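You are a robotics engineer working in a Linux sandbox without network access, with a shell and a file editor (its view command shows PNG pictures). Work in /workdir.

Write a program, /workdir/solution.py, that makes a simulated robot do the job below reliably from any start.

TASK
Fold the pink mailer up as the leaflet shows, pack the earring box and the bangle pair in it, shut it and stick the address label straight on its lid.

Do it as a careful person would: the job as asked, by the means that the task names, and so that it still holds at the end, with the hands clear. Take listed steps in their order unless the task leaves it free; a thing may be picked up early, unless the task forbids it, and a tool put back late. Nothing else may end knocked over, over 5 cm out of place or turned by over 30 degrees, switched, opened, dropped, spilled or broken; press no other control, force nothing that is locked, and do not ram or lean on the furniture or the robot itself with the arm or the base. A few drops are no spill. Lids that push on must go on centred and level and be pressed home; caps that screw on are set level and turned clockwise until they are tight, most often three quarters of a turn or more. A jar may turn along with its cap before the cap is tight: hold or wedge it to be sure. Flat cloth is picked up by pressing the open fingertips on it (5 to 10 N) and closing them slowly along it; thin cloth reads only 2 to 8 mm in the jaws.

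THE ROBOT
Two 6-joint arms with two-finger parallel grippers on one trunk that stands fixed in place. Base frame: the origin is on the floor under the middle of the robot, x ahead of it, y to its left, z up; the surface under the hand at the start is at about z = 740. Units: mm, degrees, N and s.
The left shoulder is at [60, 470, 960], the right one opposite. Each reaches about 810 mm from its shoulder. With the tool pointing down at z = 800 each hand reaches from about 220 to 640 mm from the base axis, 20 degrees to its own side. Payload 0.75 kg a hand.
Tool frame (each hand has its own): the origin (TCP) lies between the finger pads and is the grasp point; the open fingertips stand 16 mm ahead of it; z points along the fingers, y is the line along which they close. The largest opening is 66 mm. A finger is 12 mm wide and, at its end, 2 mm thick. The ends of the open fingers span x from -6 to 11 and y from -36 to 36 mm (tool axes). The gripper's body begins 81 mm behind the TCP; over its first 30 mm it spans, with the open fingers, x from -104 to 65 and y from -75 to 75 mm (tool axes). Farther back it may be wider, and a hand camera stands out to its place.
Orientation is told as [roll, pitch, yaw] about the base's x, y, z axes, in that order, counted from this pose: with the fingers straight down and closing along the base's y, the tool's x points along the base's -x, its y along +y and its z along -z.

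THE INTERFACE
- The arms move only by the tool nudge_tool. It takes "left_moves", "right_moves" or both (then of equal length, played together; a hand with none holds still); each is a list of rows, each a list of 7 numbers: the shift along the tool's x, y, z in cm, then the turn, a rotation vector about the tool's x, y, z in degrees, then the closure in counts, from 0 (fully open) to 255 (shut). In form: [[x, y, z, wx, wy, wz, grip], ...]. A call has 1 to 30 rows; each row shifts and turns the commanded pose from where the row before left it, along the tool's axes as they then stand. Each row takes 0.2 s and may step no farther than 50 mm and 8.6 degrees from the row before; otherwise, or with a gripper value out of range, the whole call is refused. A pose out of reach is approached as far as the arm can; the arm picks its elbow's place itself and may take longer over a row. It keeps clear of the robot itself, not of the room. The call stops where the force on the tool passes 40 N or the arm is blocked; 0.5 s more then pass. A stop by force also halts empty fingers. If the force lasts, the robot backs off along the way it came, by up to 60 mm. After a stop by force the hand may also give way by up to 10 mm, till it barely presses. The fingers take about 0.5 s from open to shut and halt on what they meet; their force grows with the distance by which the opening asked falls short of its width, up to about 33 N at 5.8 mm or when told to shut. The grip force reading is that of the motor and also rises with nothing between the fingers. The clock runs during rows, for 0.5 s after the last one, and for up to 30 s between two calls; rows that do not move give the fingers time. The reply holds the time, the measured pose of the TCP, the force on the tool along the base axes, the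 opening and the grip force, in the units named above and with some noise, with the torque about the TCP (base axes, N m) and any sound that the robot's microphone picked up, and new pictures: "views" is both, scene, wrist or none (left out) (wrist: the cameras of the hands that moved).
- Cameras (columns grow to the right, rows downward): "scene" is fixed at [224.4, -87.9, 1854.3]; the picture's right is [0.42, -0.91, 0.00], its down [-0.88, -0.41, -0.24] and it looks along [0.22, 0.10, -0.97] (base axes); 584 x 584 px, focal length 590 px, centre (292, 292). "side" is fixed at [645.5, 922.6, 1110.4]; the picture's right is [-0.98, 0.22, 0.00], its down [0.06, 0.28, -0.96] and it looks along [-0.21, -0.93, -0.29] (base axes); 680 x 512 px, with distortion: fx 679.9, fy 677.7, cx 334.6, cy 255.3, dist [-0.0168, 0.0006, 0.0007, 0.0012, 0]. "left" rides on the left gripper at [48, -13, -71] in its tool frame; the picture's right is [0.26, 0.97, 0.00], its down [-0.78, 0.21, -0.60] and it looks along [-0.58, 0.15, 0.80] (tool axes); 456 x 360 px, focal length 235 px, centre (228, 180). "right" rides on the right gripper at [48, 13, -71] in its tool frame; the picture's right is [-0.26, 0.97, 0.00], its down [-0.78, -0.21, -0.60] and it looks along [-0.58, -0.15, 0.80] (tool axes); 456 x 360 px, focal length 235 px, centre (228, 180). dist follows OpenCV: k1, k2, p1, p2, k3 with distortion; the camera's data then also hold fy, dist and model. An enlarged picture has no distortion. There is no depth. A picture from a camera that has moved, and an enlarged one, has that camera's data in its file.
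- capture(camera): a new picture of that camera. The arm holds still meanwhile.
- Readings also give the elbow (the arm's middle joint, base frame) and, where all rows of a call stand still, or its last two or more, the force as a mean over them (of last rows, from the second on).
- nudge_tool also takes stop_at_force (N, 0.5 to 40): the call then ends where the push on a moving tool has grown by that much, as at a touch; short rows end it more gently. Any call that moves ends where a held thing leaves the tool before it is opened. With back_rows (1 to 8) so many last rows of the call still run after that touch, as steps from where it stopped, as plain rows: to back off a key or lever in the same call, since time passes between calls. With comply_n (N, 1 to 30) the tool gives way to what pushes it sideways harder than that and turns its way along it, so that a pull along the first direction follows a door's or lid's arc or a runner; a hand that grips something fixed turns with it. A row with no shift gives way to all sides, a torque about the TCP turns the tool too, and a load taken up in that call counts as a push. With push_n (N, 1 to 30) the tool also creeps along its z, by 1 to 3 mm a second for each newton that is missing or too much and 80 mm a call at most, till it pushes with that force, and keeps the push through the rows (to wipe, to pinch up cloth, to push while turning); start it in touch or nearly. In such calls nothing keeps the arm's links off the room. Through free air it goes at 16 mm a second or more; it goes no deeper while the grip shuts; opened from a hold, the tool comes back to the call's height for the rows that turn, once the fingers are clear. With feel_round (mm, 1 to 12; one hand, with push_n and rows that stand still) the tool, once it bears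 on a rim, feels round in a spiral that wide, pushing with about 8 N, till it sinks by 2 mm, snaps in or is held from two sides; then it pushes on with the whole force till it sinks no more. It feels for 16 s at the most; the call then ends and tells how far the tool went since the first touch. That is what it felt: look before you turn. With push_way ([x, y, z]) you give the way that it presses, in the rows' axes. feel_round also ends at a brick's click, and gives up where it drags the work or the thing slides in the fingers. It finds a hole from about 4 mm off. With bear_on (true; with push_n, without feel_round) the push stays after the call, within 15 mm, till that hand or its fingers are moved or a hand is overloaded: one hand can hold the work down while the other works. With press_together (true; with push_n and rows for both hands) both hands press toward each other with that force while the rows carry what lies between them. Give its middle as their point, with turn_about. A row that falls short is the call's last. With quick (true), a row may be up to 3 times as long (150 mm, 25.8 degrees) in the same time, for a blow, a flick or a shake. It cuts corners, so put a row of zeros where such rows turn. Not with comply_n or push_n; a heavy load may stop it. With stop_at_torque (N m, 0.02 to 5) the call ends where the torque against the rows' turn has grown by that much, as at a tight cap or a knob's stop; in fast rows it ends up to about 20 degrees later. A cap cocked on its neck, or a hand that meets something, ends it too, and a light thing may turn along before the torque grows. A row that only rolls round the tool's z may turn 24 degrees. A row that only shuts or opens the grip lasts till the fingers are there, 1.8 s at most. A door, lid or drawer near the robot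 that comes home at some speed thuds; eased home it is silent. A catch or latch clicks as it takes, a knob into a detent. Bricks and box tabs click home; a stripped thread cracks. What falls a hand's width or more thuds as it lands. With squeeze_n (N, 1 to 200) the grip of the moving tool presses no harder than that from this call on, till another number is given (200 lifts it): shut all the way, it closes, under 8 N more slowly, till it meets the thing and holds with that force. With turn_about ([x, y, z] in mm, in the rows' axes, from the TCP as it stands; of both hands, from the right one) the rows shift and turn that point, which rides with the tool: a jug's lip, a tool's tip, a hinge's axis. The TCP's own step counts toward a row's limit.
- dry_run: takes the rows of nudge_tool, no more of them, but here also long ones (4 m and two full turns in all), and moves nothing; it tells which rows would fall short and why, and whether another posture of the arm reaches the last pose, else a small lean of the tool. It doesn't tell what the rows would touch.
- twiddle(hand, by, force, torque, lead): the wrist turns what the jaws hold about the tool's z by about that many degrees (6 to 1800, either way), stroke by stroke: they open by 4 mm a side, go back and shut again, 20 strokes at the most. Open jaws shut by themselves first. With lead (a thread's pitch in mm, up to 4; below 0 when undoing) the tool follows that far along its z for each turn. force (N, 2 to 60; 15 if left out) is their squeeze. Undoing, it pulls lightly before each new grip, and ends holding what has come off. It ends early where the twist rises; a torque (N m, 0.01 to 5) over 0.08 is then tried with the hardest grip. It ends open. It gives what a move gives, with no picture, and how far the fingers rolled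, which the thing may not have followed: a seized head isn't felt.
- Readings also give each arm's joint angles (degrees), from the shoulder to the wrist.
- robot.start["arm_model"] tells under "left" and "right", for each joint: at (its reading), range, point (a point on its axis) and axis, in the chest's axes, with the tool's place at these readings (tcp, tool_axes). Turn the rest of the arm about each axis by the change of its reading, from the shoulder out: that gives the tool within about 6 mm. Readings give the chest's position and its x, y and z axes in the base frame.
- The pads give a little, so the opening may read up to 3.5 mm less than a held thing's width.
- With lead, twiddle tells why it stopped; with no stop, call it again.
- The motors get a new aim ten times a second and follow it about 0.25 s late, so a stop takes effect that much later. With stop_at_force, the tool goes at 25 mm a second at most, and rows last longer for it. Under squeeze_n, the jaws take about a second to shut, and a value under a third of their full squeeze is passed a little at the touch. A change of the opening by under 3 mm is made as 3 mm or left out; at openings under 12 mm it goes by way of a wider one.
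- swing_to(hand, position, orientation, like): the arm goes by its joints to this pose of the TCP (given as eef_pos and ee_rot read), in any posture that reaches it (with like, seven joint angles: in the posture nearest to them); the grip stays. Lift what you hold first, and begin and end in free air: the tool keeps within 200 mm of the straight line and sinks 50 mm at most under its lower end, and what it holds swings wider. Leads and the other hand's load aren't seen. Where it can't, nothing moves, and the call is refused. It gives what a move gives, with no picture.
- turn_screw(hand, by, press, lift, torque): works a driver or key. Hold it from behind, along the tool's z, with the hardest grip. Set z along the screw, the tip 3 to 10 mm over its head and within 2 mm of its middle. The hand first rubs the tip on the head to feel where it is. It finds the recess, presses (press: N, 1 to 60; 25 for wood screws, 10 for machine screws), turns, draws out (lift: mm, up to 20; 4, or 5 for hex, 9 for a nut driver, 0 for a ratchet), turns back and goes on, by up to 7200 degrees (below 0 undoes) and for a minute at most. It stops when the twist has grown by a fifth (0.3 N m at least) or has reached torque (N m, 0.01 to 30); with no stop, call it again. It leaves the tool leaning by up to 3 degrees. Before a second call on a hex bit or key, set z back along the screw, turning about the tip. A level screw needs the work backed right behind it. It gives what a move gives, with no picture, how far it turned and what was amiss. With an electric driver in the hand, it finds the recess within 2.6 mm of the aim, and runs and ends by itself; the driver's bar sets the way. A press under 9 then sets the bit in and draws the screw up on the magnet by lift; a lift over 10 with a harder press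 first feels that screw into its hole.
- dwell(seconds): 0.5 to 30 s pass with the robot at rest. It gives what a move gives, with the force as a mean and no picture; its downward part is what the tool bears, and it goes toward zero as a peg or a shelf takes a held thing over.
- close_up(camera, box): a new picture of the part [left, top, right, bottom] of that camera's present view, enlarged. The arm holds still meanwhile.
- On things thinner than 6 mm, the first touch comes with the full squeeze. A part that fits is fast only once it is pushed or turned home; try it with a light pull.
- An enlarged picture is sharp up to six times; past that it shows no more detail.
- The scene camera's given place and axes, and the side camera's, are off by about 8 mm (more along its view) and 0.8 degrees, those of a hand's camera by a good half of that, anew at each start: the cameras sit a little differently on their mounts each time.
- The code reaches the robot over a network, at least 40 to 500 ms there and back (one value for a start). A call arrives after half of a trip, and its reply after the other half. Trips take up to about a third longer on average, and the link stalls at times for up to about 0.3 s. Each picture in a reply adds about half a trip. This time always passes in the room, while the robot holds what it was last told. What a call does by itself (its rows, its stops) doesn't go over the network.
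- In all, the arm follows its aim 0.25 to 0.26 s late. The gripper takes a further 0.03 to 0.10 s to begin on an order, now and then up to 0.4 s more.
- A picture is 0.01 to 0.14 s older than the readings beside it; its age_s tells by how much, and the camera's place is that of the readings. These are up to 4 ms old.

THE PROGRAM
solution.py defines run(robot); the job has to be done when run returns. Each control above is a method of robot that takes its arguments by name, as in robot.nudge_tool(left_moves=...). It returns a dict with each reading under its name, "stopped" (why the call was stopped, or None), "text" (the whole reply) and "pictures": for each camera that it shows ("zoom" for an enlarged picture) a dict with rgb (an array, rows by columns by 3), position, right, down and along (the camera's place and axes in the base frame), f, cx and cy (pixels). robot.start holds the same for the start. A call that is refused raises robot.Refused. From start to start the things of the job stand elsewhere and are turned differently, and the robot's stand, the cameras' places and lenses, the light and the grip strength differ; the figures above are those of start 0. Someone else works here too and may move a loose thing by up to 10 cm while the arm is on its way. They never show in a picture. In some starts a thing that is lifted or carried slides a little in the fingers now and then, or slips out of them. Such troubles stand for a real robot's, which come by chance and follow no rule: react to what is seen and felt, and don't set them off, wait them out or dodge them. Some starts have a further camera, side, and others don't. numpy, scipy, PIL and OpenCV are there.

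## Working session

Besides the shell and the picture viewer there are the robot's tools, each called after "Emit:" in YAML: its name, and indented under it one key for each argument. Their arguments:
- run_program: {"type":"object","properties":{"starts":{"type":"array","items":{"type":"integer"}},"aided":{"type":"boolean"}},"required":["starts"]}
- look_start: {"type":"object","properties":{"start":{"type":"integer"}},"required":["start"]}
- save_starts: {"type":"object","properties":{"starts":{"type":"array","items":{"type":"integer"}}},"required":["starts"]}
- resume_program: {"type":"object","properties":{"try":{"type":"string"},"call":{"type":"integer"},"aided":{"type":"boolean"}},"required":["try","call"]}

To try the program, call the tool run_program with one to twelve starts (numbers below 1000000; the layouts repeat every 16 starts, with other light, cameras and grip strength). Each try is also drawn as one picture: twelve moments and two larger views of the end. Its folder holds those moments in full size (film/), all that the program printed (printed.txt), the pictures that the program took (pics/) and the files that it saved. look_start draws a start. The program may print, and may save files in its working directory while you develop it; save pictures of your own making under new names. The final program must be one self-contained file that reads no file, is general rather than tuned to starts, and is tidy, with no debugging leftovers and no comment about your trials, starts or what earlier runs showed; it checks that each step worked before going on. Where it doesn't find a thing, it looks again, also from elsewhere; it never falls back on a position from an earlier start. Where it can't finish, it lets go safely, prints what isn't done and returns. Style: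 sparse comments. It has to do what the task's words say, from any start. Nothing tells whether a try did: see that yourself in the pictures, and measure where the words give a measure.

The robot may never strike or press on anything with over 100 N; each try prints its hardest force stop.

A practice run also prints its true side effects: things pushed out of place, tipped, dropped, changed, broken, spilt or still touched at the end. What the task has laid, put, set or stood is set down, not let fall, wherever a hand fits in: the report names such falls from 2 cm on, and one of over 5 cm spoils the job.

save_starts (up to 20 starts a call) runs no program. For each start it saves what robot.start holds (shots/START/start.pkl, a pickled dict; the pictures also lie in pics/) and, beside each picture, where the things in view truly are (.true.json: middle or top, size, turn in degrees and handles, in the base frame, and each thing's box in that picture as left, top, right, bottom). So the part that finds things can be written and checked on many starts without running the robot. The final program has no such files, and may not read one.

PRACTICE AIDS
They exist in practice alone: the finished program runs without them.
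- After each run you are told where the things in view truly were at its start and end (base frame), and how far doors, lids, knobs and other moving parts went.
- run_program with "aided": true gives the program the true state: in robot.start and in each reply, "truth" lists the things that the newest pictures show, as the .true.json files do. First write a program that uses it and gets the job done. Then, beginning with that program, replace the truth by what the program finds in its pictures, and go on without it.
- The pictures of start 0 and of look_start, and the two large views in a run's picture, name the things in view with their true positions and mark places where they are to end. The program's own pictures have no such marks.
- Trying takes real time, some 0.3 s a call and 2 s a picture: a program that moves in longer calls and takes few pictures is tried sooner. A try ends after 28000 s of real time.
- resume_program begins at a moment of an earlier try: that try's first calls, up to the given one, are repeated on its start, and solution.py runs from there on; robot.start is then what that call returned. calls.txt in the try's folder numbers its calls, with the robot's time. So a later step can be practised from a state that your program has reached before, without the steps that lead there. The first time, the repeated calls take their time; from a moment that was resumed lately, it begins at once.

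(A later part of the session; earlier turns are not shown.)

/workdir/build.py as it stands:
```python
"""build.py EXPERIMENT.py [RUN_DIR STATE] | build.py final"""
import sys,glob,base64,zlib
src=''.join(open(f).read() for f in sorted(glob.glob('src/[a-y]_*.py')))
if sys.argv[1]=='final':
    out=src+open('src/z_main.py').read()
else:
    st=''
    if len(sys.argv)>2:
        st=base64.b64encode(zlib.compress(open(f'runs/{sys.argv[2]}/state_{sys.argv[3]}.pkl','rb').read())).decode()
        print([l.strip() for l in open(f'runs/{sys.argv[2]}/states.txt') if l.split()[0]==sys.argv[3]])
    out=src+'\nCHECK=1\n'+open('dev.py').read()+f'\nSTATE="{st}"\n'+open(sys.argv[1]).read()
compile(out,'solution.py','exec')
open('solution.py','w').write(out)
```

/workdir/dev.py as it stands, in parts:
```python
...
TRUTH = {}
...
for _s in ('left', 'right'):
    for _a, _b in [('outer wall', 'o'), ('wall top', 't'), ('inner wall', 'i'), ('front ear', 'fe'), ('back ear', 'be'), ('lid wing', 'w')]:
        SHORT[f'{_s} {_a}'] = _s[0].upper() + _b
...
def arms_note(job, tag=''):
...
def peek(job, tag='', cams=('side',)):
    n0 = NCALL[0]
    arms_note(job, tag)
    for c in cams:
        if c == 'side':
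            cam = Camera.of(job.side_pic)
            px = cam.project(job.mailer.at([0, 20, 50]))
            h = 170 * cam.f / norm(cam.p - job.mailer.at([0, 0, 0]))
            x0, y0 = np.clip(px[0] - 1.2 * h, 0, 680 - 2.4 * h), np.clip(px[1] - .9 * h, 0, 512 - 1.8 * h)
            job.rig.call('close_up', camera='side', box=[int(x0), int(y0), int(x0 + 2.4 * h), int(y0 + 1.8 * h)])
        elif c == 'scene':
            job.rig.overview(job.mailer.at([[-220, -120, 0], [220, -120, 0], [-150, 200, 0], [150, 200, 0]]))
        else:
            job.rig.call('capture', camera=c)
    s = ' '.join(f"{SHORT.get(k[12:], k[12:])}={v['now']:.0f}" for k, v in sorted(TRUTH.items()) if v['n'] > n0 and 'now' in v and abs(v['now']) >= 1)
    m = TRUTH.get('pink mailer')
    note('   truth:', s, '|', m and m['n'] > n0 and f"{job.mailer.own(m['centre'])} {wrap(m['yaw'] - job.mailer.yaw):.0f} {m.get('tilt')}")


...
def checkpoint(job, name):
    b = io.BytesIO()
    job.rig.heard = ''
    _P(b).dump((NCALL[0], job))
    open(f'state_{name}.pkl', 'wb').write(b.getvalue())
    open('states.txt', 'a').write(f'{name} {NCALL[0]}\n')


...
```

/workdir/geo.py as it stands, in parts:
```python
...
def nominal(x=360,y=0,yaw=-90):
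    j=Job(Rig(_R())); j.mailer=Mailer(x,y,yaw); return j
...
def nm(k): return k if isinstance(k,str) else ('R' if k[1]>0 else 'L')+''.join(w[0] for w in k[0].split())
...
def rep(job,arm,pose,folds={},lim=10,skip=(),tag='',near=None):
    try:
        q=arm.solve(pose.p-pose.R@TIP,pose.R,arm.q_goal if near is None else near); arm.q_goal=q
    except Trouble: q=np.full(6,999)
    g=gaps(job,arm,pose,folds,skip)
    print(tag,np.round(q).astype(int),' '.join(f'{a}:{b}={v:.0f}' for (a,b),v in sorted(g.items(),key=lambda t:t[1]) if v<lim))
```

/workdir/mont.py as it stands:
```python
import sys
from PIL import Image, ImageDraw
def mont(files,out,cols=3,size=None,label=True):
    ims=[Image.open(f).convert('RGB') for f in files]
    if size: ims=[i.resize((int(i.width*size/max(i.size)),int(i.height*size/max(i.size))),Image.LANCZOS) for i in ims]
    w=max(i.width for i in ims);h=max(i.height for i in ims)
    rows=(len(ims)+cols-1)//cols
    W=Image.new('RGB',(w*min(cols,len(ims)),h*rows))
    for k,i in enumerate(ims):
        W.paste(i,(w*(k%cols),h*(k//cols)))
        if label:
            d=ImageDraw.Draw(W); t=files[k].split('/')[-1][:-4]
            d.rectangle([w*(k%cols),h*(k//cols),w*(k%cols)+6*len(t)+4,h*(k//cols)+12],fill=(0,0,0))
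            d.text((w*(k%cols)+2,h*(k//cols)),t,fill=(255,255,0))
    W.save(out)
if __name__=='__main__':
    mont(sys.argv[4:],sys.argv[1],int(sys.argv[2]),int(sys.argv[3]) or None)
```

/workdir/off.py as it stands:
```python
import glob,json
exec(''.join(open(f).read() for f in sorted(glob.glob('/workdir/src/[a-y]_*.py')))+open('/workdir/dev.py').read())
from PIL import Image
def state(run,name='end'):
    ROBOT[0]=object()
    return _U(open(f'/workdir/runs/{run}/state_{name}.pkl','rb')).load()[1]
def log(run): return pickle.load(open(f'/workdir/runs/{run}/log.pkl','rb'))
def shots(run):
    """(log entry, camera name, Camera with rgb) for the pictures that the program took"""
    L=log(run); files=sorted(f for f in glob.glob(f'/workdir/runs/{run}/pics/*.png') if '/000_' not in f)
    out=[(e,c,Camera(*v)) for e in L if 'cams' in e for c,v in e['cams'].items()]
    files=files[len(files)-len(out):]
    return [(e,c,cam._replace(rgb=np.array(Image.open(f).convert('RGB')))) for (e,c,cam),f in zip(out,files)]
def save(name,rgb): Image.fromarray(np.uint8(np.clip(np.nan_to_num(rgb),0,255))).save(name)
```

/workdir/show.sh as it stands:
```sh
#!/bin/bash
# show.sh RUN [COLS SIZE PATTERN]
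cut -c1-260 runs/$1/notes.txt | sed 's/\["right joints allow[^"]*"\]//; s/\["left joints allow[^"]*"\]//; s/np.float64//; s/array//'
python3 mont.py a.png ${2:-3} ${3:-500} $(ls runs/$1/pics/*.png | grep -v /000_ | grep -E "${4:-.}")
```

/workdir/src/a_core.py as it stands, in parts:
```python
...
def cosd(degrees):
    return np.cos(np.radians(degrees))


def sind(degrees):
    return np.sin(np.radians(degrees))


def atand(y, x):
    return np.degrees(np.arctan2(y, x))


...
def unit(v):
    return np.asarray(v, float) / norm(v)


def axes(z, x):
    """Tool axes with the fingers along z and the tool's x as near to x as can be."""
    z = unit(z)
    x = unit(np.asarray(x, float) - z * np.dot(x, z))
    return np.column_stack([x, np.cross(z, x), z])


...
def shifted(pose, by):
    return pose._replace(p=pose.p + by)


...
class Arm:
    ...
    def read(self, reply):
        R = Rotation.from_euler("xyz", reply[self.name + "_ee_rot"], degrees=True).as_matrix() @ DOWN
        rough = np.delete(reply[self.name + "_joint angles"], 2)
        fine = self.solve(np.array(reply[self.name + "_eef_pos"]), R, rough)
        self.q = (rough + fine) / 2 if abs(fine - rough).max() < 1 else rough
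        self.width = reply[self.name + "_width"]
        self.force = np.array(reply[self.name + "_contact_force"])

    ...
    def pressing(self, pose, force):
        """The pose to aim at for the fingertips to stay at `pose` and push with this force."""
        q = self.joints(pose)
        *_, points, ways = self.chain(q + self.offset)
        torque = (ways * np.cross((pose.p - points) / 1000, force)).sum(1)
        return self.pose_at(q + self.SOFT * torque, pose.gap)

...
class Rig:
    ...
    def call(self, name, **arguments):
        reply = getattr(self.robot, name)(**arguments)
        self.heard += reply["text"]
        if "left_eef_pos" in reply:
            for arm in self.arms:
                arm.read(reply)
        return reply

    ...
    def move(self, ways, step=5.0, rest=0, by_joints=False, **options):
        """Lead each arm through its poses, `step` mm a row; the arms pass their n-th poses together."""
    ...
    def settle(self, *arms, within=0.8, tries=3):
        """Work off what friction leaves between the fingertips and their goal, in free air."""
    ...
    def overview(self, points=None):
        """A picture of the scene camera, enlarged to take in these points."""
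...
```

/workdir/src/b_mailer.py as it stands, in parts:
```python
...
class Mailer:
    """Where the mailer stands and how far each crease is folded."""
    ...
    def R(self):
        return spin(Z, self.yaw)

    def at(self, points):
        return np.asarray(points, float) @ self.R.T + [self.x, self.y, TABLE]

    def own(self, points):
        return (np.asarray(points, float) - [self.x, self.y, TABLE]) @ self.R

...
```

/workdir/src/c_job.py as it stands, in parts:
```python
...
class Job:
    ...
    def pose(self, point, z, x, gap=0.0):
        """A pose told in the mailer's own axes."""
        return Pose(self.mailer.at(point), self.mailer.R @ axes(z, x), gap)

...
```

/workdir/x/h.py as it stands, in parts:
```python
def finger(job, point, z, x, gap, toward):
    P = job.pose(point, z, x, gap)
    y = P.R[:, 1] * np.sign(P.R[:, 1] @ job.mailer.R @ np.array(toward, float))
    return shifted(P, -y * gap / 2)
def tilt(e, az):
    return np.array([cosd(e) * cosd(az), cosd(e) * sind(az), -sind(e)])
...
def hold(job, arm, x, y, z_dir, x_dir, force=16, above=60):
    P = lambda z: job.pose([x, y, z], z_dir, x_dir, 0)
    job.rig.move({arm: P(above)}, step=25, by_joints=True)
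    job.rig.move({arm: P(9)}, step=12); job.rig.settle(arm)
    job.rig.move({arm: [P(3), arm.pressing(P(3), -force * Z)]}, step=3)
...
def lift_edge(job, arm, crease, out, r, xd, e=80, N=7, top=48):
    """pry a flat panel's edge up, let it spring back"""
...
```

View /workdir/a.png

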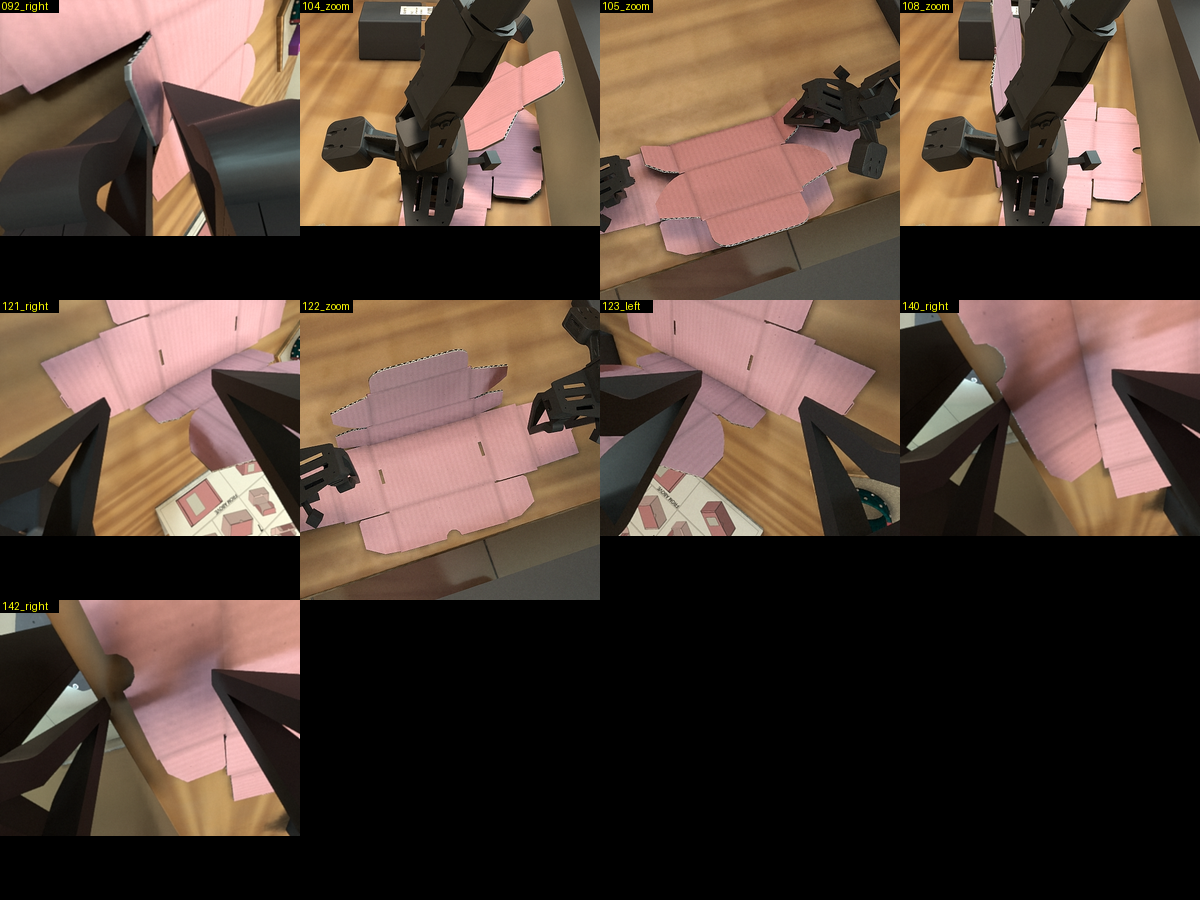

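```bash
cd /workdir && cat >> x/h.py <<'E'
def front_grip(job,s,th,gap,e=47,r=32,d=14,back=0):
    c=np.array([0,-cosd(th),sind(th)]); b=np.array([s*cosd(e),0,sind(e)]); u=unit(b-c*(b@c))
    return job.pose(np.array([80*s,-51.5,1.45])+r*c+d*u+back*b,-b,c,gap)
def ear_push(job,s,end,beta,e,az,r=36,z=14,off=0):
    u=np.array([s*cosd(beta),-end*sind(beta),0]); n=np.array([s*sind(beta),end*cosd(beta),0])
    zt=np.array([-s*cosd(e)*cosd(az),cosd(e)*sind(az),-sind(e)]); R=axes(zt,Y)
    return job.pose(np.array([80*s,51.5*end,z])+r*u+(off+1.45+5*abs(n@R[:,0])+2.4*abs(n@R[:,1]))*n,zt,Y,0)
E
cat > t6.py <<'E'
from geo import *
for x,y in ((365,-130),(365,77)):
    j=nominal(x,y); A=j.right; s=-A.side
    A.q_goal=np.array([30,20,90,60,40,0],float); print(x,y)
    for th in (0,30,60,90,120,150,170):
        rep(j,A,front_grip(j,s,th,3),{'back':85,'front':th,('front ear',s):atand(sind(47)*cosd(th),cosd(47))},skip=[('tip','Rfe'),('fing','Rfe'),('tip','front')],tag=th,lim=12)
    for A in j.rig.arms:
      s=-A.side;  A.q_goal=np.array([30,20,90,60,40,160],float)
      for end,az in ((1,25),(-1,0)):
        for b in (-12,30,70,110,142):
            k=('back ear' if end>0 else 'front ear',s)
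            rep(j,A,ear_push(j,s,end,b,45,az*min(1,max(b,0)/110)),{'back':85,'front':88,('back ear',s):90,k:b},skip=[('tip',nm(k))],tag=f'{A.name} {end} {b}',lim=8)
E
python3 t6.py
```

```text
365 -130
0 [ 25  26 142 102  39 -73] 
30 [ 24  23 141  96  39 -45] 
60 [ 22  23 139  91  39 -13] 
90 [ 21  23 138  89  40  29] 
120 [ 21  24 136  88  40  71] 
150 [ 20  26 133  87  40 100] 
170 [ 20  28 132  87  40 114] tip:Ro=11
left 1 -12 [ 42  51  80  67  35 169] fing:Lbe=-8 rail:Lw=3
left 1 30 [ 46  46  90  80  26 158] fing:Lbe=-3 rail:Lw=5
left 1 70 [ 52  45  94  95  16 148] fing:Lbe=4
left 1 110 [ 57  47  90 101   6 145] fing:Lbe=8
left 1 142 [ 57  49  84  70   6 176] fing:Lbe=7
left -1 -12 [ 55  40 106 100  24 143] fing:Lfe=-8 d405:plate=4
left -1 30 [ 52  41 102  92  26 148] fing:Lfe=0
left -1 70 [ 51  44  94  84  26 158] fing:Lfe=5
left -1 110 [ 53  47  88  77  26 166] fing:Lfe=5
left -1 142 [ 55  48  86  75  25 170] fing:Lfe=0 fing:front=0
right 1 -12 [ 11  36 114  72  47 132] fing:Rbe=-8 rail:Rw=3
right 1 30 [ 13  32 124  85  42 119] fing:Rbe=-3 rail:Rw=5
right 1 70 [ 19  30 132 106  37 104] fing:Rbe=4
right 1 110 [ 27  29 134 127  33  91] fing:Rbe=8
right 1 142 [ 29  30 131 127  31  93] fing:Rbe=7
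right -1 -12 [ 17  27 142  96  43 106] fing:Rfe=-8 d405:plate=4
right -1 30 [ 16  28 137  90  43 112] fing:Rfe=0
right -1 70 [ 18  30 132  88  42 117] fing:Rfe=5
right -1 110 [ 22  31 129  90  41 119] fing:Rfe=5
right -1 142 [ 25  30 129  94  40 119] fing:Rfe=0 fing:front=0
365 77
0 [ 54  37 112 103  24 -42] 
30 [ 53  35 111  96  24 -14] 
60 [ 51  34 110  92  25  17] 
90 [ 50  35 110  90  26  59] 
120 [ 49  36 108  87  26 101] 
150 [ 48  38 105  85  27 131] 
170 [ 48  39 104  85  27 145] tip:Ro=11
left 1 -12 [ 19  37 111  75  44 136] fing:Lbe=-8 rail:Lw=3
left 1 30 [ 22  34 121  89  38 123] fing:Lbe=-3 rail:Lw=5
left 1 70 [ 28  31 127 111  33 107] fing:Lbe=4
left 1 110 [ 36  31 128 133  28  93] fing:Lbe=8
left 1 142 [ 37  32 124 132  26  96] fing:Lbe=7
left -1 -12 [ 28  28 138 103  40 110] fing:Lfe=-8 d405:plate=4
left -1 30 [ 26  29 133  97  40 115] fing:Lfe=0
left -1 70 [ 27  31 127  94  39 121] fing:Lfe=5
left -1 110 [ 31  32 124  94  38 124] fing:Lfe=5
left -1 142 [ 34  32 124  97  36 125] fing:Lfe=0 fing:front=0
right 1 -12 [ 37  46  91  73  36 158] fing:Rbe=-8 rail:Rw=3
right 1 30 [ 41  42 101  88  28 145] fing:Rbe=-3 rail:Rw=5
right 1 70 [ 47  40 105 109  20 129] fing:Rbe=4
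right 1 110 [ 53  41 102 132  11 111] fing:Rbe=8
right 1 142 [ 54  43  97 121   9 123] fing:Rbe=7
right -1 -12 [ 50  35 116 107  28 131] fing:Rfe=-8 d405:plate=4
right -1 30 [ 47  37 112  99  29 136] fing:Rfe=0
right -1 70 [ 47  40 105  92  29 144] fing:Rfe=5
right -1 110 [ 48  42 100  88  28 151] fing:Rfe=5
right -1 142 [ 51  43  98  87  27 153] fing:Rfe=0 fing:front=0
```

```bash
cd /workdir && cat >> x/h.py <<'E'
def fold_ear(job,arm,end,top=142,e=47,az=0,look=()):
    s=-arm.side; rig=job.rig
    ep=lambda b,**k: ear_push(job,s,end,b,e,az*min(1,max(b,0)/110),**k)
    start=ep(-12,off=16)
    rig.move({arm:shifted(start,-55*start.R[:,2])},step=25,by_joints=True)
    rig.move({arm:start},step=14)
    rig.move({arm:[ep(b) for b in np.linspace(5,top,8)]},step=7)
    rig.call('dwell',seconds=3); peek(job,f'ear {end} pushed',look)
    rig.move({arm:[ep(b) for b in np.linspace(top,75,5)[1:]]+[shifted(ep(75),-55*ep(75).R[:,2])]},step=12); peek(job,'free',look)
E
cat > x/e14.py <<'E'
def experiment(job):
    rig=job.rig; L,R=job.left,job.right
    hold(job,L,-145,0,tilt(60,0),-Y,force=18)
    r=46.9; f=lift_edge(job,R,[80,-78,0],X,r,-Y,e=75,N=6)
    rig.move({R:[f(r*cosd(48)+12,r*sind(48)),f(r+14,28)]},step=8)
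    zt=tilt(47,180); f=lambda x,z,g: finger(job,[x,-83.5,z],zt,-Y,g,X)
    rig.move({R:[f(138,20,30),f(130,4,30)]},step=10); rig.settle(R); peek(job,'low',('right',))
    g=lambda th,gap,**k: front_grip(job,1,th,gap,**k)
    rig.move({R:[f(113,3,30),f(108,10,26),g(0,12,d=32),g(0,8,d=15)]},step=5)
    rig.move({R:g(0,0)},rest=2); arms_note(job,'pinched')
    checkpoint(job,'pinched')
    def pr(th):
        return R.pressing(g(th,0),job.mailer.R@np.array([0,sind(th),cosd(th)])*np.clip((th-100)/10,0,5))
    rig.move({R:[pr(t) for t in np.linspace(0,168,12)[1:]]},step=10)
    rig.call('dwell',seconds=3); peek(job,'168',('scene',))
    rig.move({R:[g(t,0) for t in np.linspace(168,92,6)[1:]]},step=14)
    rig.move({R:[g(92,16),g(92,16,back=90)]},step=14); peek(job,'free',('scene',))
    checkpoint(job,'walls')
    fold_ear(job,R,1,az=25,look=('scene',)); fold_ear(job,R,-1,look=('scene',))
    peek(job,'end',('right',))
E
cat x/h.py x/e14.py > x/_.py; python3 build.py x/_.py 025_start3 moved
```

```text
['moved 95']
```

Emit:
resume_program:
  try: "025_start3"
  call: 95
  aided: true

```text
start 3: the program ran to its end; ended at 245 s after 43 calls; force stops 0; side effects: mailer left side is still touched; mailer left roll is still touched; picture: runs/026_start3/film.png
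truly, at the start (base frame, mm): pink mailer middle [362.0, 34.0, 741.0], turned -92.0 degrees; earring box middle [585.0, 383.0, 760.0], turned -49.0 degrees; pink mailer inside top [366.0, 33.0, 743.0], turned -92.0 degrees; bangle pair middle [499.0, 322.0, 761.0], turned -55.0 degrees; address label middle [447.0, -332.0, 815.0], turned -85.0 degrees; pink mailer left inner wall middle [369.0, 217.0, 741.0], turned to -0.0 degrees (shut 90.0, open 0.0); pink mailer left wall top middle [368.0, 183.0, 741.0], turned to -0.0 degrees (shut 90.0, open 0.0); pink mailer left outer wall middle [366.0, 148.0, 741.0], turned to -0.0 degrees (shut 90.0, open 0.0); pink mailer left front ear middle [284.0, 139.0, 741.0], turned to -0.0 degrees (shut 90.0, open 0.0); pink mailer left back ear middle [447.0, 133.0, 741.0], turned to 0.0 degrees (shut 90.0, open 0.0); pink mailer left lid wing middle [530.0, 122.0, 741.0], turned to 0.0 degrees (shut 90.0, open 0.0); pink mailer front wall middle [279.0, 37.0, 741.0], turned to 0.0 degrees (shut 90.0, open 0.0); pink mailer right front ear middle [277.0, -66.0, 741.0], turned to -0.0 degrees (shut 90.0, open 0.0); pink mailer back wall middle [445.0, 30.0, 741.0], turned to -0.0 degrees (shut 90.0, open 0.0); order board middle [540.0, 351.0, 745.0], turned -55.0 degrees; pink mailer right outer wall middle [358.0, -81.0, 741.0], turned to -0.0 degrees (shut 90.0, open 0.0)
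truly, at the end (base frame, mm): pink mailer middle [378.0, 27.0, 742.0], turned -92.0 degrees; earring box middle [585.0, 383.0, 760.0], turned -49.0 degrees; pink mailer inside top [382.0, 27.0, 743.0], turned -92.0 degrees; bangle pair middle [499.0, 322.0, 761.0], turned -55.0 degrees; address label middle [447.0, -332.0, 815.0], turned -85.0 degrees; pink mailer left wall top middle [382.0, 177.0, 741.0], turned to 2.2 degrees (shut 90.0, open 0.0); pink mailer left inner wall middle [383.0, 211.0, 743.0], turned to 0.1 degrees (shut 90.0, open 0.0); pink mailer left outer wall middle [381.0, 142.0, 741.0], turned to -0.1 degrees (shut 90.0, open 0.0); pink mailer right front ear middle [340.0, -58.0, 775.0], turned to 75.2 degrees (shut 90.0, open 0.0); pink mailer right wall top middle [374.0, -123.0, 742.0], turned to 0.1 degrees (shut 90.0, open 0.0); pink mailer right outer wall middle [375.0, -88.0, 742.0], turned to 0.0 degrees (shut 90.0, open 0.0); pink mailer right inner wall middle [373.0, -157.0, 742.0], turned to -0.0 degrees (shut 90.0, open 0.0); pink mailer left back ear middle [442.0, 128.0, 770.0], turned to -8.7 degrees (shut 90.0, open 0.0); pink mailer left front ear middle [319.0, 131.0, 770.0], turned to -10.8 degrees (shut 90.0, open 0.0); pink mailer right back ear middle [412.0, -60.0, 775.0], turned to 74.5 degrees (shut 90.0, open 0.0); pink mailer right lid wing middle [450.0, -70.0, 852.0], turned to -0.0 degrees (shut 90.0, open 0.0)
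truly, parts that move: pink mailer left inner wall turns from 90 (shut) to 0 (open) degrees: -0 at the start, -0 to 2 on the way, 0.1 at the end; pink mailer left wall top turns from 90 (shut) to 0 (open) degrees: -0 at the start, -0.8 to 4.3 on the way, 2.2 at the end; pink mailer left outer wall turns from 90 (shut) to 0 (open) degrees: -0 at the start, -4.4 to 4.8 on the way, -0.1 at the end; pink mailer left front ear turns from 90 (shut) to 0 (open) degrees: -0 at the start, -26.7 to 1.6 on the way, -10.8 at the end; pink mailer left back ear turns from 90 (shut) to 0 (open) degrees: 0 at the start, -22.6 to 1.4 on the way, -8.7 at the end; pink mailer left lid wing turns from 90 (shut) to 0 (open) degrees: 0 at the start, 0 to 1.4 on the way, 1.3 at the end; pink mailer front wall turns from 90 (shut) to 0 (open) degrees: 0 at the start, -0.7 to 147.3 on the way, 79.4 at the end; pink mailer right front ear turns from 90 (shut) to 0 (open) degrees: -0 at the start, -42.7 to 131.2 on the way, 75.2 at the end
```

```bash
cd /workdir; ./show.sh 026_start3 4 300 '/1[3-9].|/2'
```

```text
107 slid r 47.3 ang 1 z 0.5 side -0.6 F [10 -2 7]
108 pried r 44.2 ang 50 z 33.9 side -2.1 F [2 0 -1]
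113 low L [-146.8 -0.6 2.4] miss [7.1 12. 17.6] w 0.0 F [0 0 21] | R [118.8 -83.3 13.5] miss [-0.2 0.2 -0.7] w 28.8 F [0 -1 2] 
114  truth: Lbe=-9 Lfe=1 Lw=1 Lt=1 Rfe=23 | [-1.2 6.8 2. ] -1 0
116 pinched R [90.2 -81.3 11.2] miss [0.6 2.2 -0.4] w 1.9 F [5 -1 4] 
119 168 L [-149.6 1.2 2.2] miss [4.3 13.8 17.4] w 0.0 F [-3 0 23] | R [86. -25.9 19.6] miss [-8.4 -3.6 8.1] w 4.8 F [4 -6 11] 
120  truth: F=147 Lbe=-9 Lfe=-27 Lt=2 Rbe=-9 Rfe=-43 Ro=1 | [-4.5 13.7 1. ] 1 0
122 free L [-149.  0.9 2.3] miss [4.9 13.5 17.5] w 0.0 F [-2 0 22] | R [154.9 -50.4 97.9] miss [-0.4 0.5 -1.4] w 15.8 F [-2 1 -2] 
123  truth: Lbe=-9 Lfe=-11 Lw=1 Lt=2 Rfe=-11 | [-3.4 11.7 2. ] 0 0
127 ear 1 pushed R [56. 26.1 12.2] miss [0.8 1.3 -1.8] w 0.0 F [3 -2 1] 
128  truth: B=78 F=85 Lbe=-9 Lfe=-11 Lt=2 Rbe=131 Rfe=-11 | [-3.4 11.7 2. ] 0 0
129 free R [130.1 8.4 53.8] miss [-0. 1.3 -0.4] w 0.0 F [-2 1 -3] 
130  truth: Lbe=-9 Lfe=-11 Lt=2 Rbe=74 Rfe=-11 | [-3.4 11.7 2. ] 0 0
131  TIGHT {'plate right': -13}
132  TIGHT {'plate right': -8}
134 ear -1 pushed R [59.6 -18.7 14.9] miss [4. 5.5 0.9] w 0.0 F [4 -1 1] 
135  truth: B=78 F=79 Lbe=-9 Lfe=-11 Lt=2 Rbe=74 Rfe=131 | [-3.4 11.7 2. ] 0 0
136 free R [131.7 -17.2 53.7] miss [0.6 0.7 -0.5] w 0.0 F [-2 1 -2] 
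137  truth: Lbe=-9 Lfe=-11 Lt=2 Rbe=74 Rfe=75 | [-3.4 11.7 2. ] 0 0
137 end ['2.57 times; it has an f, cx and cy of its own']
138  truth: Lbe=-9 Lfe=-11 Lt=2 Rbe=74 Rfe=75 | [-3.4 11.7 2. ] 0 0
```

View /workdir/a.png

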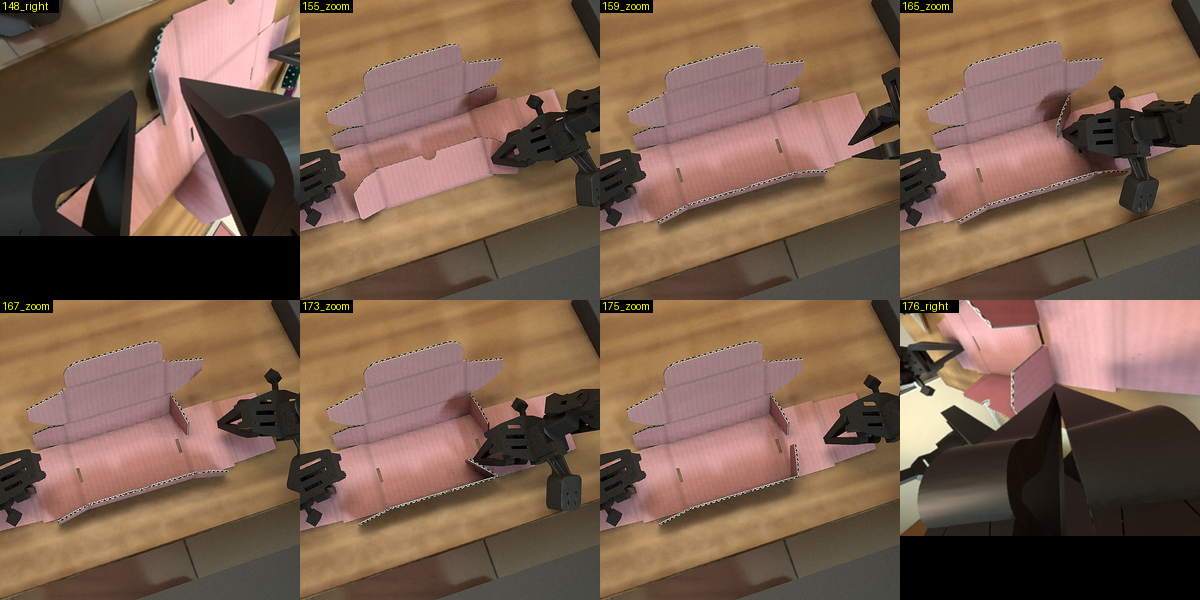

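```bash
cd /workdir && python3 - <<'E'
s=open('dev.py').read()
s=s.replace('''        elif c == 'scene':
            job.rig.overview(job.mailer.at([[-220''','''        elif not isinstance(c, str):
            job.rig.overview(job.mailer.at(c))
        elif c == 'scene':
            job.rig.overview(job.mailer.at([[-220''')
open('dev.py','w').write(s)
E
cat >> x/h.py <<'E'
def retruth(job, dy):
    m = TRUTH['pink mailer']; yaw = m['yaw']
    job.mailer = Mailer(m['centre'][0] - dy[0], m['centre'][1] - dy[1], job.mailer.yaw)
E
cat > x/e15.py <<'E'
def experiment(job):
    rig=job.rig; L,R=job.left,job.right
    m=job.mailer; job.mailer=Mailer(*m.at([-2.5,4.5,0])[:2],m.yaw)
    hold(job,R,125,0,tilt(62,180),-Y,force=18)
    rig.move({L:shifted(L.here,60*Z)},step=12)
    s=-1
    for end,az,box in ((1,25,[[-100,40,30],[-20,70,30]]),(-1,0,[[-100,-40,30],[-20,-70,30]])):
        ep=lambda b,**k: ear_push(job,s,end,b,50,az*min(1,max(b,0)/110),**k)
        start=ep(-12,off=10)
        rig.move({L:shifted(start,-55*start.R[:,2])},step=25,by_joints=True)
        rig.move({L:start},step=14); peek(job,'start',(box,))
        now=0
        for b in (45,90,120,140,158):
            rig.move({L:[ep(v) for v in np.linspace(now,b,4)[1:]]},step=7); now=b; peek(job,b,(box,))
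        rig.call('dwell',seconds=4); peek(job,'held',(box,))
        rig.move({L:[ep(b) for b in np.linspace(now,80,5)[1:]]},step=12); peek(job,'back',(box,))
        rig.move({L:shifted(ep(80),-55*ep(80).R[:,2])},step=12)
    peek(job,'end',('scene','left'))
E
cat x/h.py x/e15.py > x/_.py; python3 build.py x/_.py 026_start3 end
```

```text
['end 138']
```

Emit:
resume_program:
  try: "026_start3"
  call: 138
  aided: true

```text
start 3: the program ran to its end; ended at 308 s after 45 calls; force stops 0; side effects: mailer right side is still touched; picture: runs/027_start3/film.png
truly, at the start (base frame, mm): pink mailer middle [362.0, 34.0, 741.0], turned -92.0 degrees; earring box middle [585.0, 383.0, 760.0], turned -49.0 degrees; pink mailer inside top [366.0, 33.0, 743.0], turned -92.0 degrees; bangle pair middle [499.0, 322.0, 761.0], turned -55.0 degrees; address label middle [447.0, -332.0, 815.0], turned -85.0 degrees; pink mailer left inner wall middle [369.0, 217.0, 741.0], turned to -0.0 degrees (shut 90.0, open 0.0); pink mailer left wall top middle [368.0, 183.0, 741.0], turned to -0.0 degrees (shut 90.0, open 0.0); pink mailer left outer wall middle [366.0, 148.0, 741.0], turned to -0.0 degrees (shut 90.0, open 0.0); pink mailer left front ear middle [284.0, 139.0, 741.0], turned to -0.0 degrees (shut 90.0, open 0.0); pink mailer left back ear middle [447.0, 133.0, 741.0], turned to 0.0 degrees (shut 90.0, open 0.0); pink mailer left lid wing middle [530.0, 122.0, 741.0], turned to 0.0 degrees (shut 90.0, open 0.0); pink mailer front wall middle [279.0, 37.0, 741.0], turned to 0.0 degrees (shut 90.0, open 0.0); pink mailer right front ear middle [277.0, -66.0, 741.0], turned to -0.0 degrees (shut 90.0, open 0.0); pink mailer back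 wall middle [445.0, 30.0, 741.0], turned to -0.0 degrees (shut 90.0, open 0.0); order board middle [540.0, 351.0, 745.0], turned -55.0 degrees; pink mailer right outer wall middle [358.0, -81.0, 741.0], turned to -0.0 degrees (shut 90.0, open 0.0)
truly, at the end (base frame, mm): pink mailer middle [378.0, 27.0, 741.0], turned -92.0 degrees; earring box middle [585.0, 383.0, 760.0], turned -49.0 degrees; pink mailer inside top [382.0, 27.0, 743.0], turned -92.0 degrees; bangle pair middle [499.0, 322.0, 761.0], turned -55.0 degrees; address label middle [447.0, -332.0, 815.0], turned -85.0 degrees; pink mailer right outer wall middle [375.0, -88.0, 741.0], turned to -0.1 degrees (shut 90.0, open 0.0); pink mailer right wall top middle [374.0, -123.0, 741.0], turned to 0.9 degrees (shut 90.0, open 0.0); pink mailer right inner wall middle [373.0, -157.0, 742.0], turned to -0.1 degrees (shut 90.0, open 0.0); pink mailer right back ear middle [409.0, -60.0, 774.0], turned to 74.4 degrees (shut 90.0, open 0.0); pink mailer right front ear middle [340.0, -58.0, 775.0], turned to 75.1 degrees (shut 90.0, open 0.0); pink mailer left front ear middle [345.0, 109.0, 775.0], turned to 88.4 degrees (shut 90.0, open 0.0); pink mailer left wall top middle [382.0, 177.0, 742.0], turned to 0.6 degrees (shut 90.0, open 0.0); pink mailer left outer wall middle [381.0, 142.0, 742.0], turned to -0.0 degrees (shut 90.0, open 0.0); pink mailer left inner wall middle [383.0, 211.0, 742.0], turned to 0.1 degrees (shut 90.0, open 0.0); pink mailer left back ear middle [413.0, 105.0, 774.0], turned to 92.5 degrees (shut 90.0, open 0.0); pink mailer left lid wing middle [425.0, 106.0, 856.0], turned to 68.9 degrees (shut 90.0, open 0.0)
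truly, parts that move: pink mailer left inner wall turns from 90 (shut) to 0 (open) degrees: -0 at the start, -0 to 0.1 on the way, 0.1 at the end; pink mailer left wall top turns from 90 (shut) to 0 (open) degrees: -0 at the start, -0 to 4.3 on the way, 0.6 at the end; pink mailer left outer wall turns from 90 (shut) to 0 (open) degrees: -0 at the start, -4.3 to 4.8 on the way, -0 at the end; pink mailer left front ear turns from 90 (shut) to 0 (open) degrees: -0 at the start, -26.7 to 152.1 on the way, 88.4 at the end; pink mailer left back ear turns from 90 (shut) to 0 (open) degrees: 0 at the start, -9.3 to 159.2 on the way, 92.5 at the end; pink mailer left lid wing turns from 90 (shut) to 0 (open) degrees: 0 at the start, 0 to 119.6 on the way, 68.9 at the end; pink mailer front wall turns from 90 (shut) to 0 (open) degrees: 0 at the start, -0.7 to 147.3 on the way, 79.3 at the end; pink mailer right front ear turns from 90 (shut) to 0 (open) degrees: -0 at the start, -42.7 to 131.2 on the way, 75.1 at the end
```

```bash
cd /workdir; ./show.sh 027_start3 6 200 '/1[89].|/2'
```

```text
147 start L [-121.2 82.6 16.3] miss [-9.5 7.2 2.3] w 0.0 F [-4 -2 2] | R [124.5 -1.5 1.8] miss [-13.6 11.3 21.7] w 0.0 F [1 0 23] 
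148  truth: Lbe=-9 Lw=1 Rbe=74 Rfe=75 | [-0.9 7.2 1. ] 0 0
149 45 L [-118.4 39.1 16.7] miss [-8.3 8.5 2.7] w 0.0 F [-2 4 -1] 
150  truth: Lbe=31 Lfe=-11 Lw=14 Rbe=74 Rfe=75 | [-0.9 7.2 2. ] 0 1
151 90 L [-89.9 20.6 16.3] miss [-5.9 5.1 2.3] w 0.0 F [-2 1 0] 
152  truth: Lbe=81 Lfe=-11 Lw=71 Rbe=74 Rfe=75 | [-0.9 7.2 2. ] 0 1
153 120 L [-71.1 21.6 14.6] miss [-4.9 3.7 0.6] w 0.0 F [-5 -2 2] 
154  truth: B=92 Lbe=116 Lfe=-11 Lw=100 Rbe=74 Rfe=75 Ro=1 | [-0.9 7.2 3. ] 0 1
155 140 L [-59.2 24.5 14.5] miss [-3. 0.6 0.5] w 0.0 F [-3 -2 2] 
156  truth: B=90 Lbe=138 Lfe=-11 Lw=109 Rbe=74 Rfe=75 Ro=4 | [-0.9 7.2 7. ] 0 4
157 158 L [-50.7 32.6 14.1] miss [-1.7 0.5 0.1] w 0.0 F [-3 -3 3] 
158  truth: B=86 Lbe=158 Lfe=-11 Lw=119 Rbe=74 Rfe=75 Ro=4 | [-0.9 7.2 7. ] 0 4
159 held L [-50. 33.3 14.3] miss [-1. 1.2 0.3] w 0.0 F [-2 -2 1] 
160  truth: B=86 Lbe=159 Lfe=-11 Lw=120 Rbe=74 Rfe=75 Ro=4 | [-0.9 7.2 7. ] 0 4
161 back L [-91.4 16.2 15. ] miss [-0.4 -0.7 1. ] w 0.0 F [1 0 -2] 
162  truth: Lbe=92 Lfe=-11 Lw=69 Rbe=74 Rfe=75 | [-0.9 7.2 2. ] 0 0
165 start L [-117.1 -73. 13.8] miss [-5.4 2.4 -0.2] w 0.0 F [-2 -1 1] 
166  truth: Lbe=92 Lfe=-7 Rbe=74 Rfe=75 | [-0.9 7.2 2. ] 0 0
167 45 L [-109.9 -33.1 14.6] miss [0. -2.7 0.6] w 0.0 F [-1 -3 1] 
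168  truth: F=93 Lbe=92 Lfe=43 Rbe=74 Rfe=75 | [-0.9 7.2 2. ] 0 0
169 90 L [-85. -15.1 15.2] miss [-1.7 0.4 1.2] w 0.0 F [-2 -1 1] 
170  truth: F=90 Lbe=92 Lfe=88 Rbe=74 Rfe=75 | [-0.9 7.2 2. ] 0 0
171 120 L [-69.3 -15.6 14.8] miss [-2.5 2. 0.8] w 0.0 F [-2 -1 2] 
172  truth: B=82 F=86 Lbe=92 Lfe=114 Rbe=74 Rfe=75 | [-0.9 7.2 1. ] 0 0
173 140 L [-59.6 -21.1 15.1] miss [-3. 2.3 1.1] w 0.0 F [-3 -1 2] 
174  truth: B=82 F=82 Lbe=92 Lfe=133 Rbe=74 Rfe=75 | [-0.9 7.2 1. ] 0 0
175 158 L [-52.7 -29.7 13.3] miss [-3.6 2.1 -0.7] w 0.0 F [1 3 -1] 
176  truth: B=82 F=79 Lbe=92 Lfe=151 Rbe=74 Rfe=75 | [-0.9 7.2 1. ] 0 0
177 held 
178  truth: B=82 F=79 Lbe=92 Lfe=152 Rbe=74 Rfe=75 | [-0.9 7.2 1. ] 0 0
179 back L [-90.3 -17.3 15.8] miss [0. -0.6 1.8] w 0.0 F [1 2 -1] 
180  truth: F=79 Lbe=92 Lfe=88 Rbe=74 Rfe=75 | [-0.9 7.2 2. ] 0 0
181 end L [-126.4 -15.9 57.4] miss [-0.7 0.9 1.3] w 0.0 F [1 2 -3] 
183  truth: Lbe=92 Lfe=88 Lw=69 Rbe=74 Rfe=75 | [-0.9 7.2 1. ] 0 0
```

```bash
cd /workdir && cat >> x/h.py <<'E'
def uu(a): return np.array([cosd(a), sind(a)])
def side_point(al, th, r, off=1.45):
    return np.array([83.3, 1.45]) + 62.9 * uu(al) + 7 * uu(al + th / 2) + r * uu(al + th) + off * uu(al + th - 90)
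def side_pose(job, s, tip, e, gap, y=-22, thick=2.4):
    mid = tip - (gap / 2 + thick) * uu(e + 90)
    return job.pose([s * mid[0], y, mid[1]], [-s * cosd(e), 0, -sind(e)], Y, gap)
def side_way(job, s, r=36):
    W = []
    for al, th in [(0, 25), (0, 45), (4, 65), (15, 80)]:
        W.append((al, th, side_pose(job, s, side_point(al, th, 60) - (60 - r) * uu(97), 70, 0)))
    for al, th, e, gap in [(35, 80, 70, 0), (55, 80, 70, 15), (72, 80, 68, 45), (85, 85, 66, 58)]:
        W.append((al, th, side_pose(job, s, side_point(al, th, r), e, gap)))
    for th, e in [(95, 66), (112, 70), (130, 77), (148, 84), (165, 90)]:
        tip = side_point(90, th, r); gap = (85.5 - tip[0]) / sind(e)
        W.append((90, th, side_pose(job, s, tip, e, gap, thick=0)))
    return W
E
cat > t6.py <<'E'
from geo import *
for x,y,n in ((365,-130,'left'),(365,77,'left'),(365,34,'right')):
    j=nominal(x,y); A=getattr(j,n); s=-A.side
    A.q_goal=np.array([30,20,90,0,60,-120],float); print(x,y,n)
    for al,th,P in side_way(j,s):
        F={'back':85,'front':88,('outer',s):al,('top',s):th/2,('inner',s):th/2}
        for k in (1,-1): F['back ear',k]=F['front ear',k]=90
        rep(j,A,P,F,tag=f'{al} {th} {j.mailer.own(P.p)} {P.gap:.0f}',lim=9,skip=[(a,nm((b,s))) for a in ('tip','fing') for b in ('outer','top','inner','back ear','front ear')])
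E
python3 t6.py
```

```text
365 -130 left
0 25 [-213.2  -22.     2.4] 0 [  48   35  104   28   29 -155] 
0 45 [-201.3  -22.    20.9] 0 [  49   34  101   25   32 -150] 
4 65 [-179.7  -22.    40.9] 0 [  51   34   97   21   36 -145] 
15 80 [-149.5  -22.    58.7] 0 [  53   35   89   18   41 -139] 
35 80 [-125.   -22.    76.7] 0 [  55   37   83   16   45 -135] 
55 80 [-103.6  -22.    83. ] 15 [  57   39   76   15   49 -132] 
72 80 [-92.1 -22.   76.6] 45 [  57   41   75   16   46 -133] 
85 85 [-78.  -22.   64.6] 58 [  57   43   74   18   44 -134] 
90 95 [-63.8 -22.   57.7] 47 [  58   46   69   18   45 -132] 
90 112 [-64.5 -22.   48.5] 45 [  59   49   65   13   50 -128] 
90 130 [-67. -22.  41.] 38 [  60   53   56    7   59 -123] 
90 148 [-70.9 -22.   35. ] 29 [  61   59   45    3   70 -120] 
90 165 [-75.6 -22.   30.9] 20 [  62   65   33    0   81 -118] 
365 77 left
0 25 [-213.2  -22.     2.4] 0 [  21   22  132 -133  -26  -22] 
0 45 [-201.3  -22.    20.9] 0 [  23   19  131 -138  -28  -14] 
4 65 [-179.7  -22.    40.9] 0 [  27   16  129 -143  -31   -5] 
15 80 [-149.5  -22.    58.7] 0 [  31   15  125 -147  -33    5] 
35 80 [-125.   -22.    76.7] 0 [  35   14  122 -151  -36   12] 
55 80 [-103.6  -22.    83. ] 15 [  38   15  119 -153  -37   17] 
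72 80 [-92.1 -22.   76.6] 45 [  38   17  118 -149  -35   14] 
85 85 [-78.  -22.   64.6] 58 [  39   20  118 -144  -32   10] 
90 95 [-63.8 -22.   57.7] 47 [  41   22  116 -144  -31   11] 
90 112 [-64.5 -22.   48.5] 45 [  42   23  114 -152  -32   20] 
90 130 [-67. -22.  41.] 38 [  45   26  110 -164  -36   33] 
90 148 [-70.9 -22.   35. ] 29 [  47   28  106 -174  -42   43] 
90 165 [-75.6 -22.   30.9] 20 [  49   30  103 -180  -47   49] 
365 34 right
0 25 [213.2 -22.    2.4] 0 [  38   28  120   39   25 -177] 
0 45 [201.3 -22.   20.9] 0 [  39   25  118   35   28 -170] 
4 65 [179.7 -22.   40.9] 0 [  42   24  115   30   31 -162] 
15 80 [149.5 -22.   58.7] 0 [  45   24  109   25   35 -154] 
35 80 [125.  -22.   76.7] 0 [  48   25  104   22   38 -148] 
55 80 [103.6 -22.   83. ] 15 [  49   26  100   20   40 -144] 
72 80 [ 92.1 -22.   76.6] 45 [  50   28   99   23   38 -147] 
85 85 [ 78.  -22.   64.6] 58 [  50   30   98   26   36 -149] 
90 95 [ 63.8 -22.   57.7] 47 [  52   33   95   26   36 -147] 
90 112 [ 64.5 -22.   48.5] 45 [  53   35   92   19   38 -141] 
90 130 [ 67. -22.  41.] 38 [  54   38   87   11   46 -133] 
90 148 [ 70.9 -22.   35. ] 29 [  56   41   81    4   53 -127] 
90 165 [ 75.6 -22.   30.9] 20 [  57   44   76    0   60 -123] 
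```

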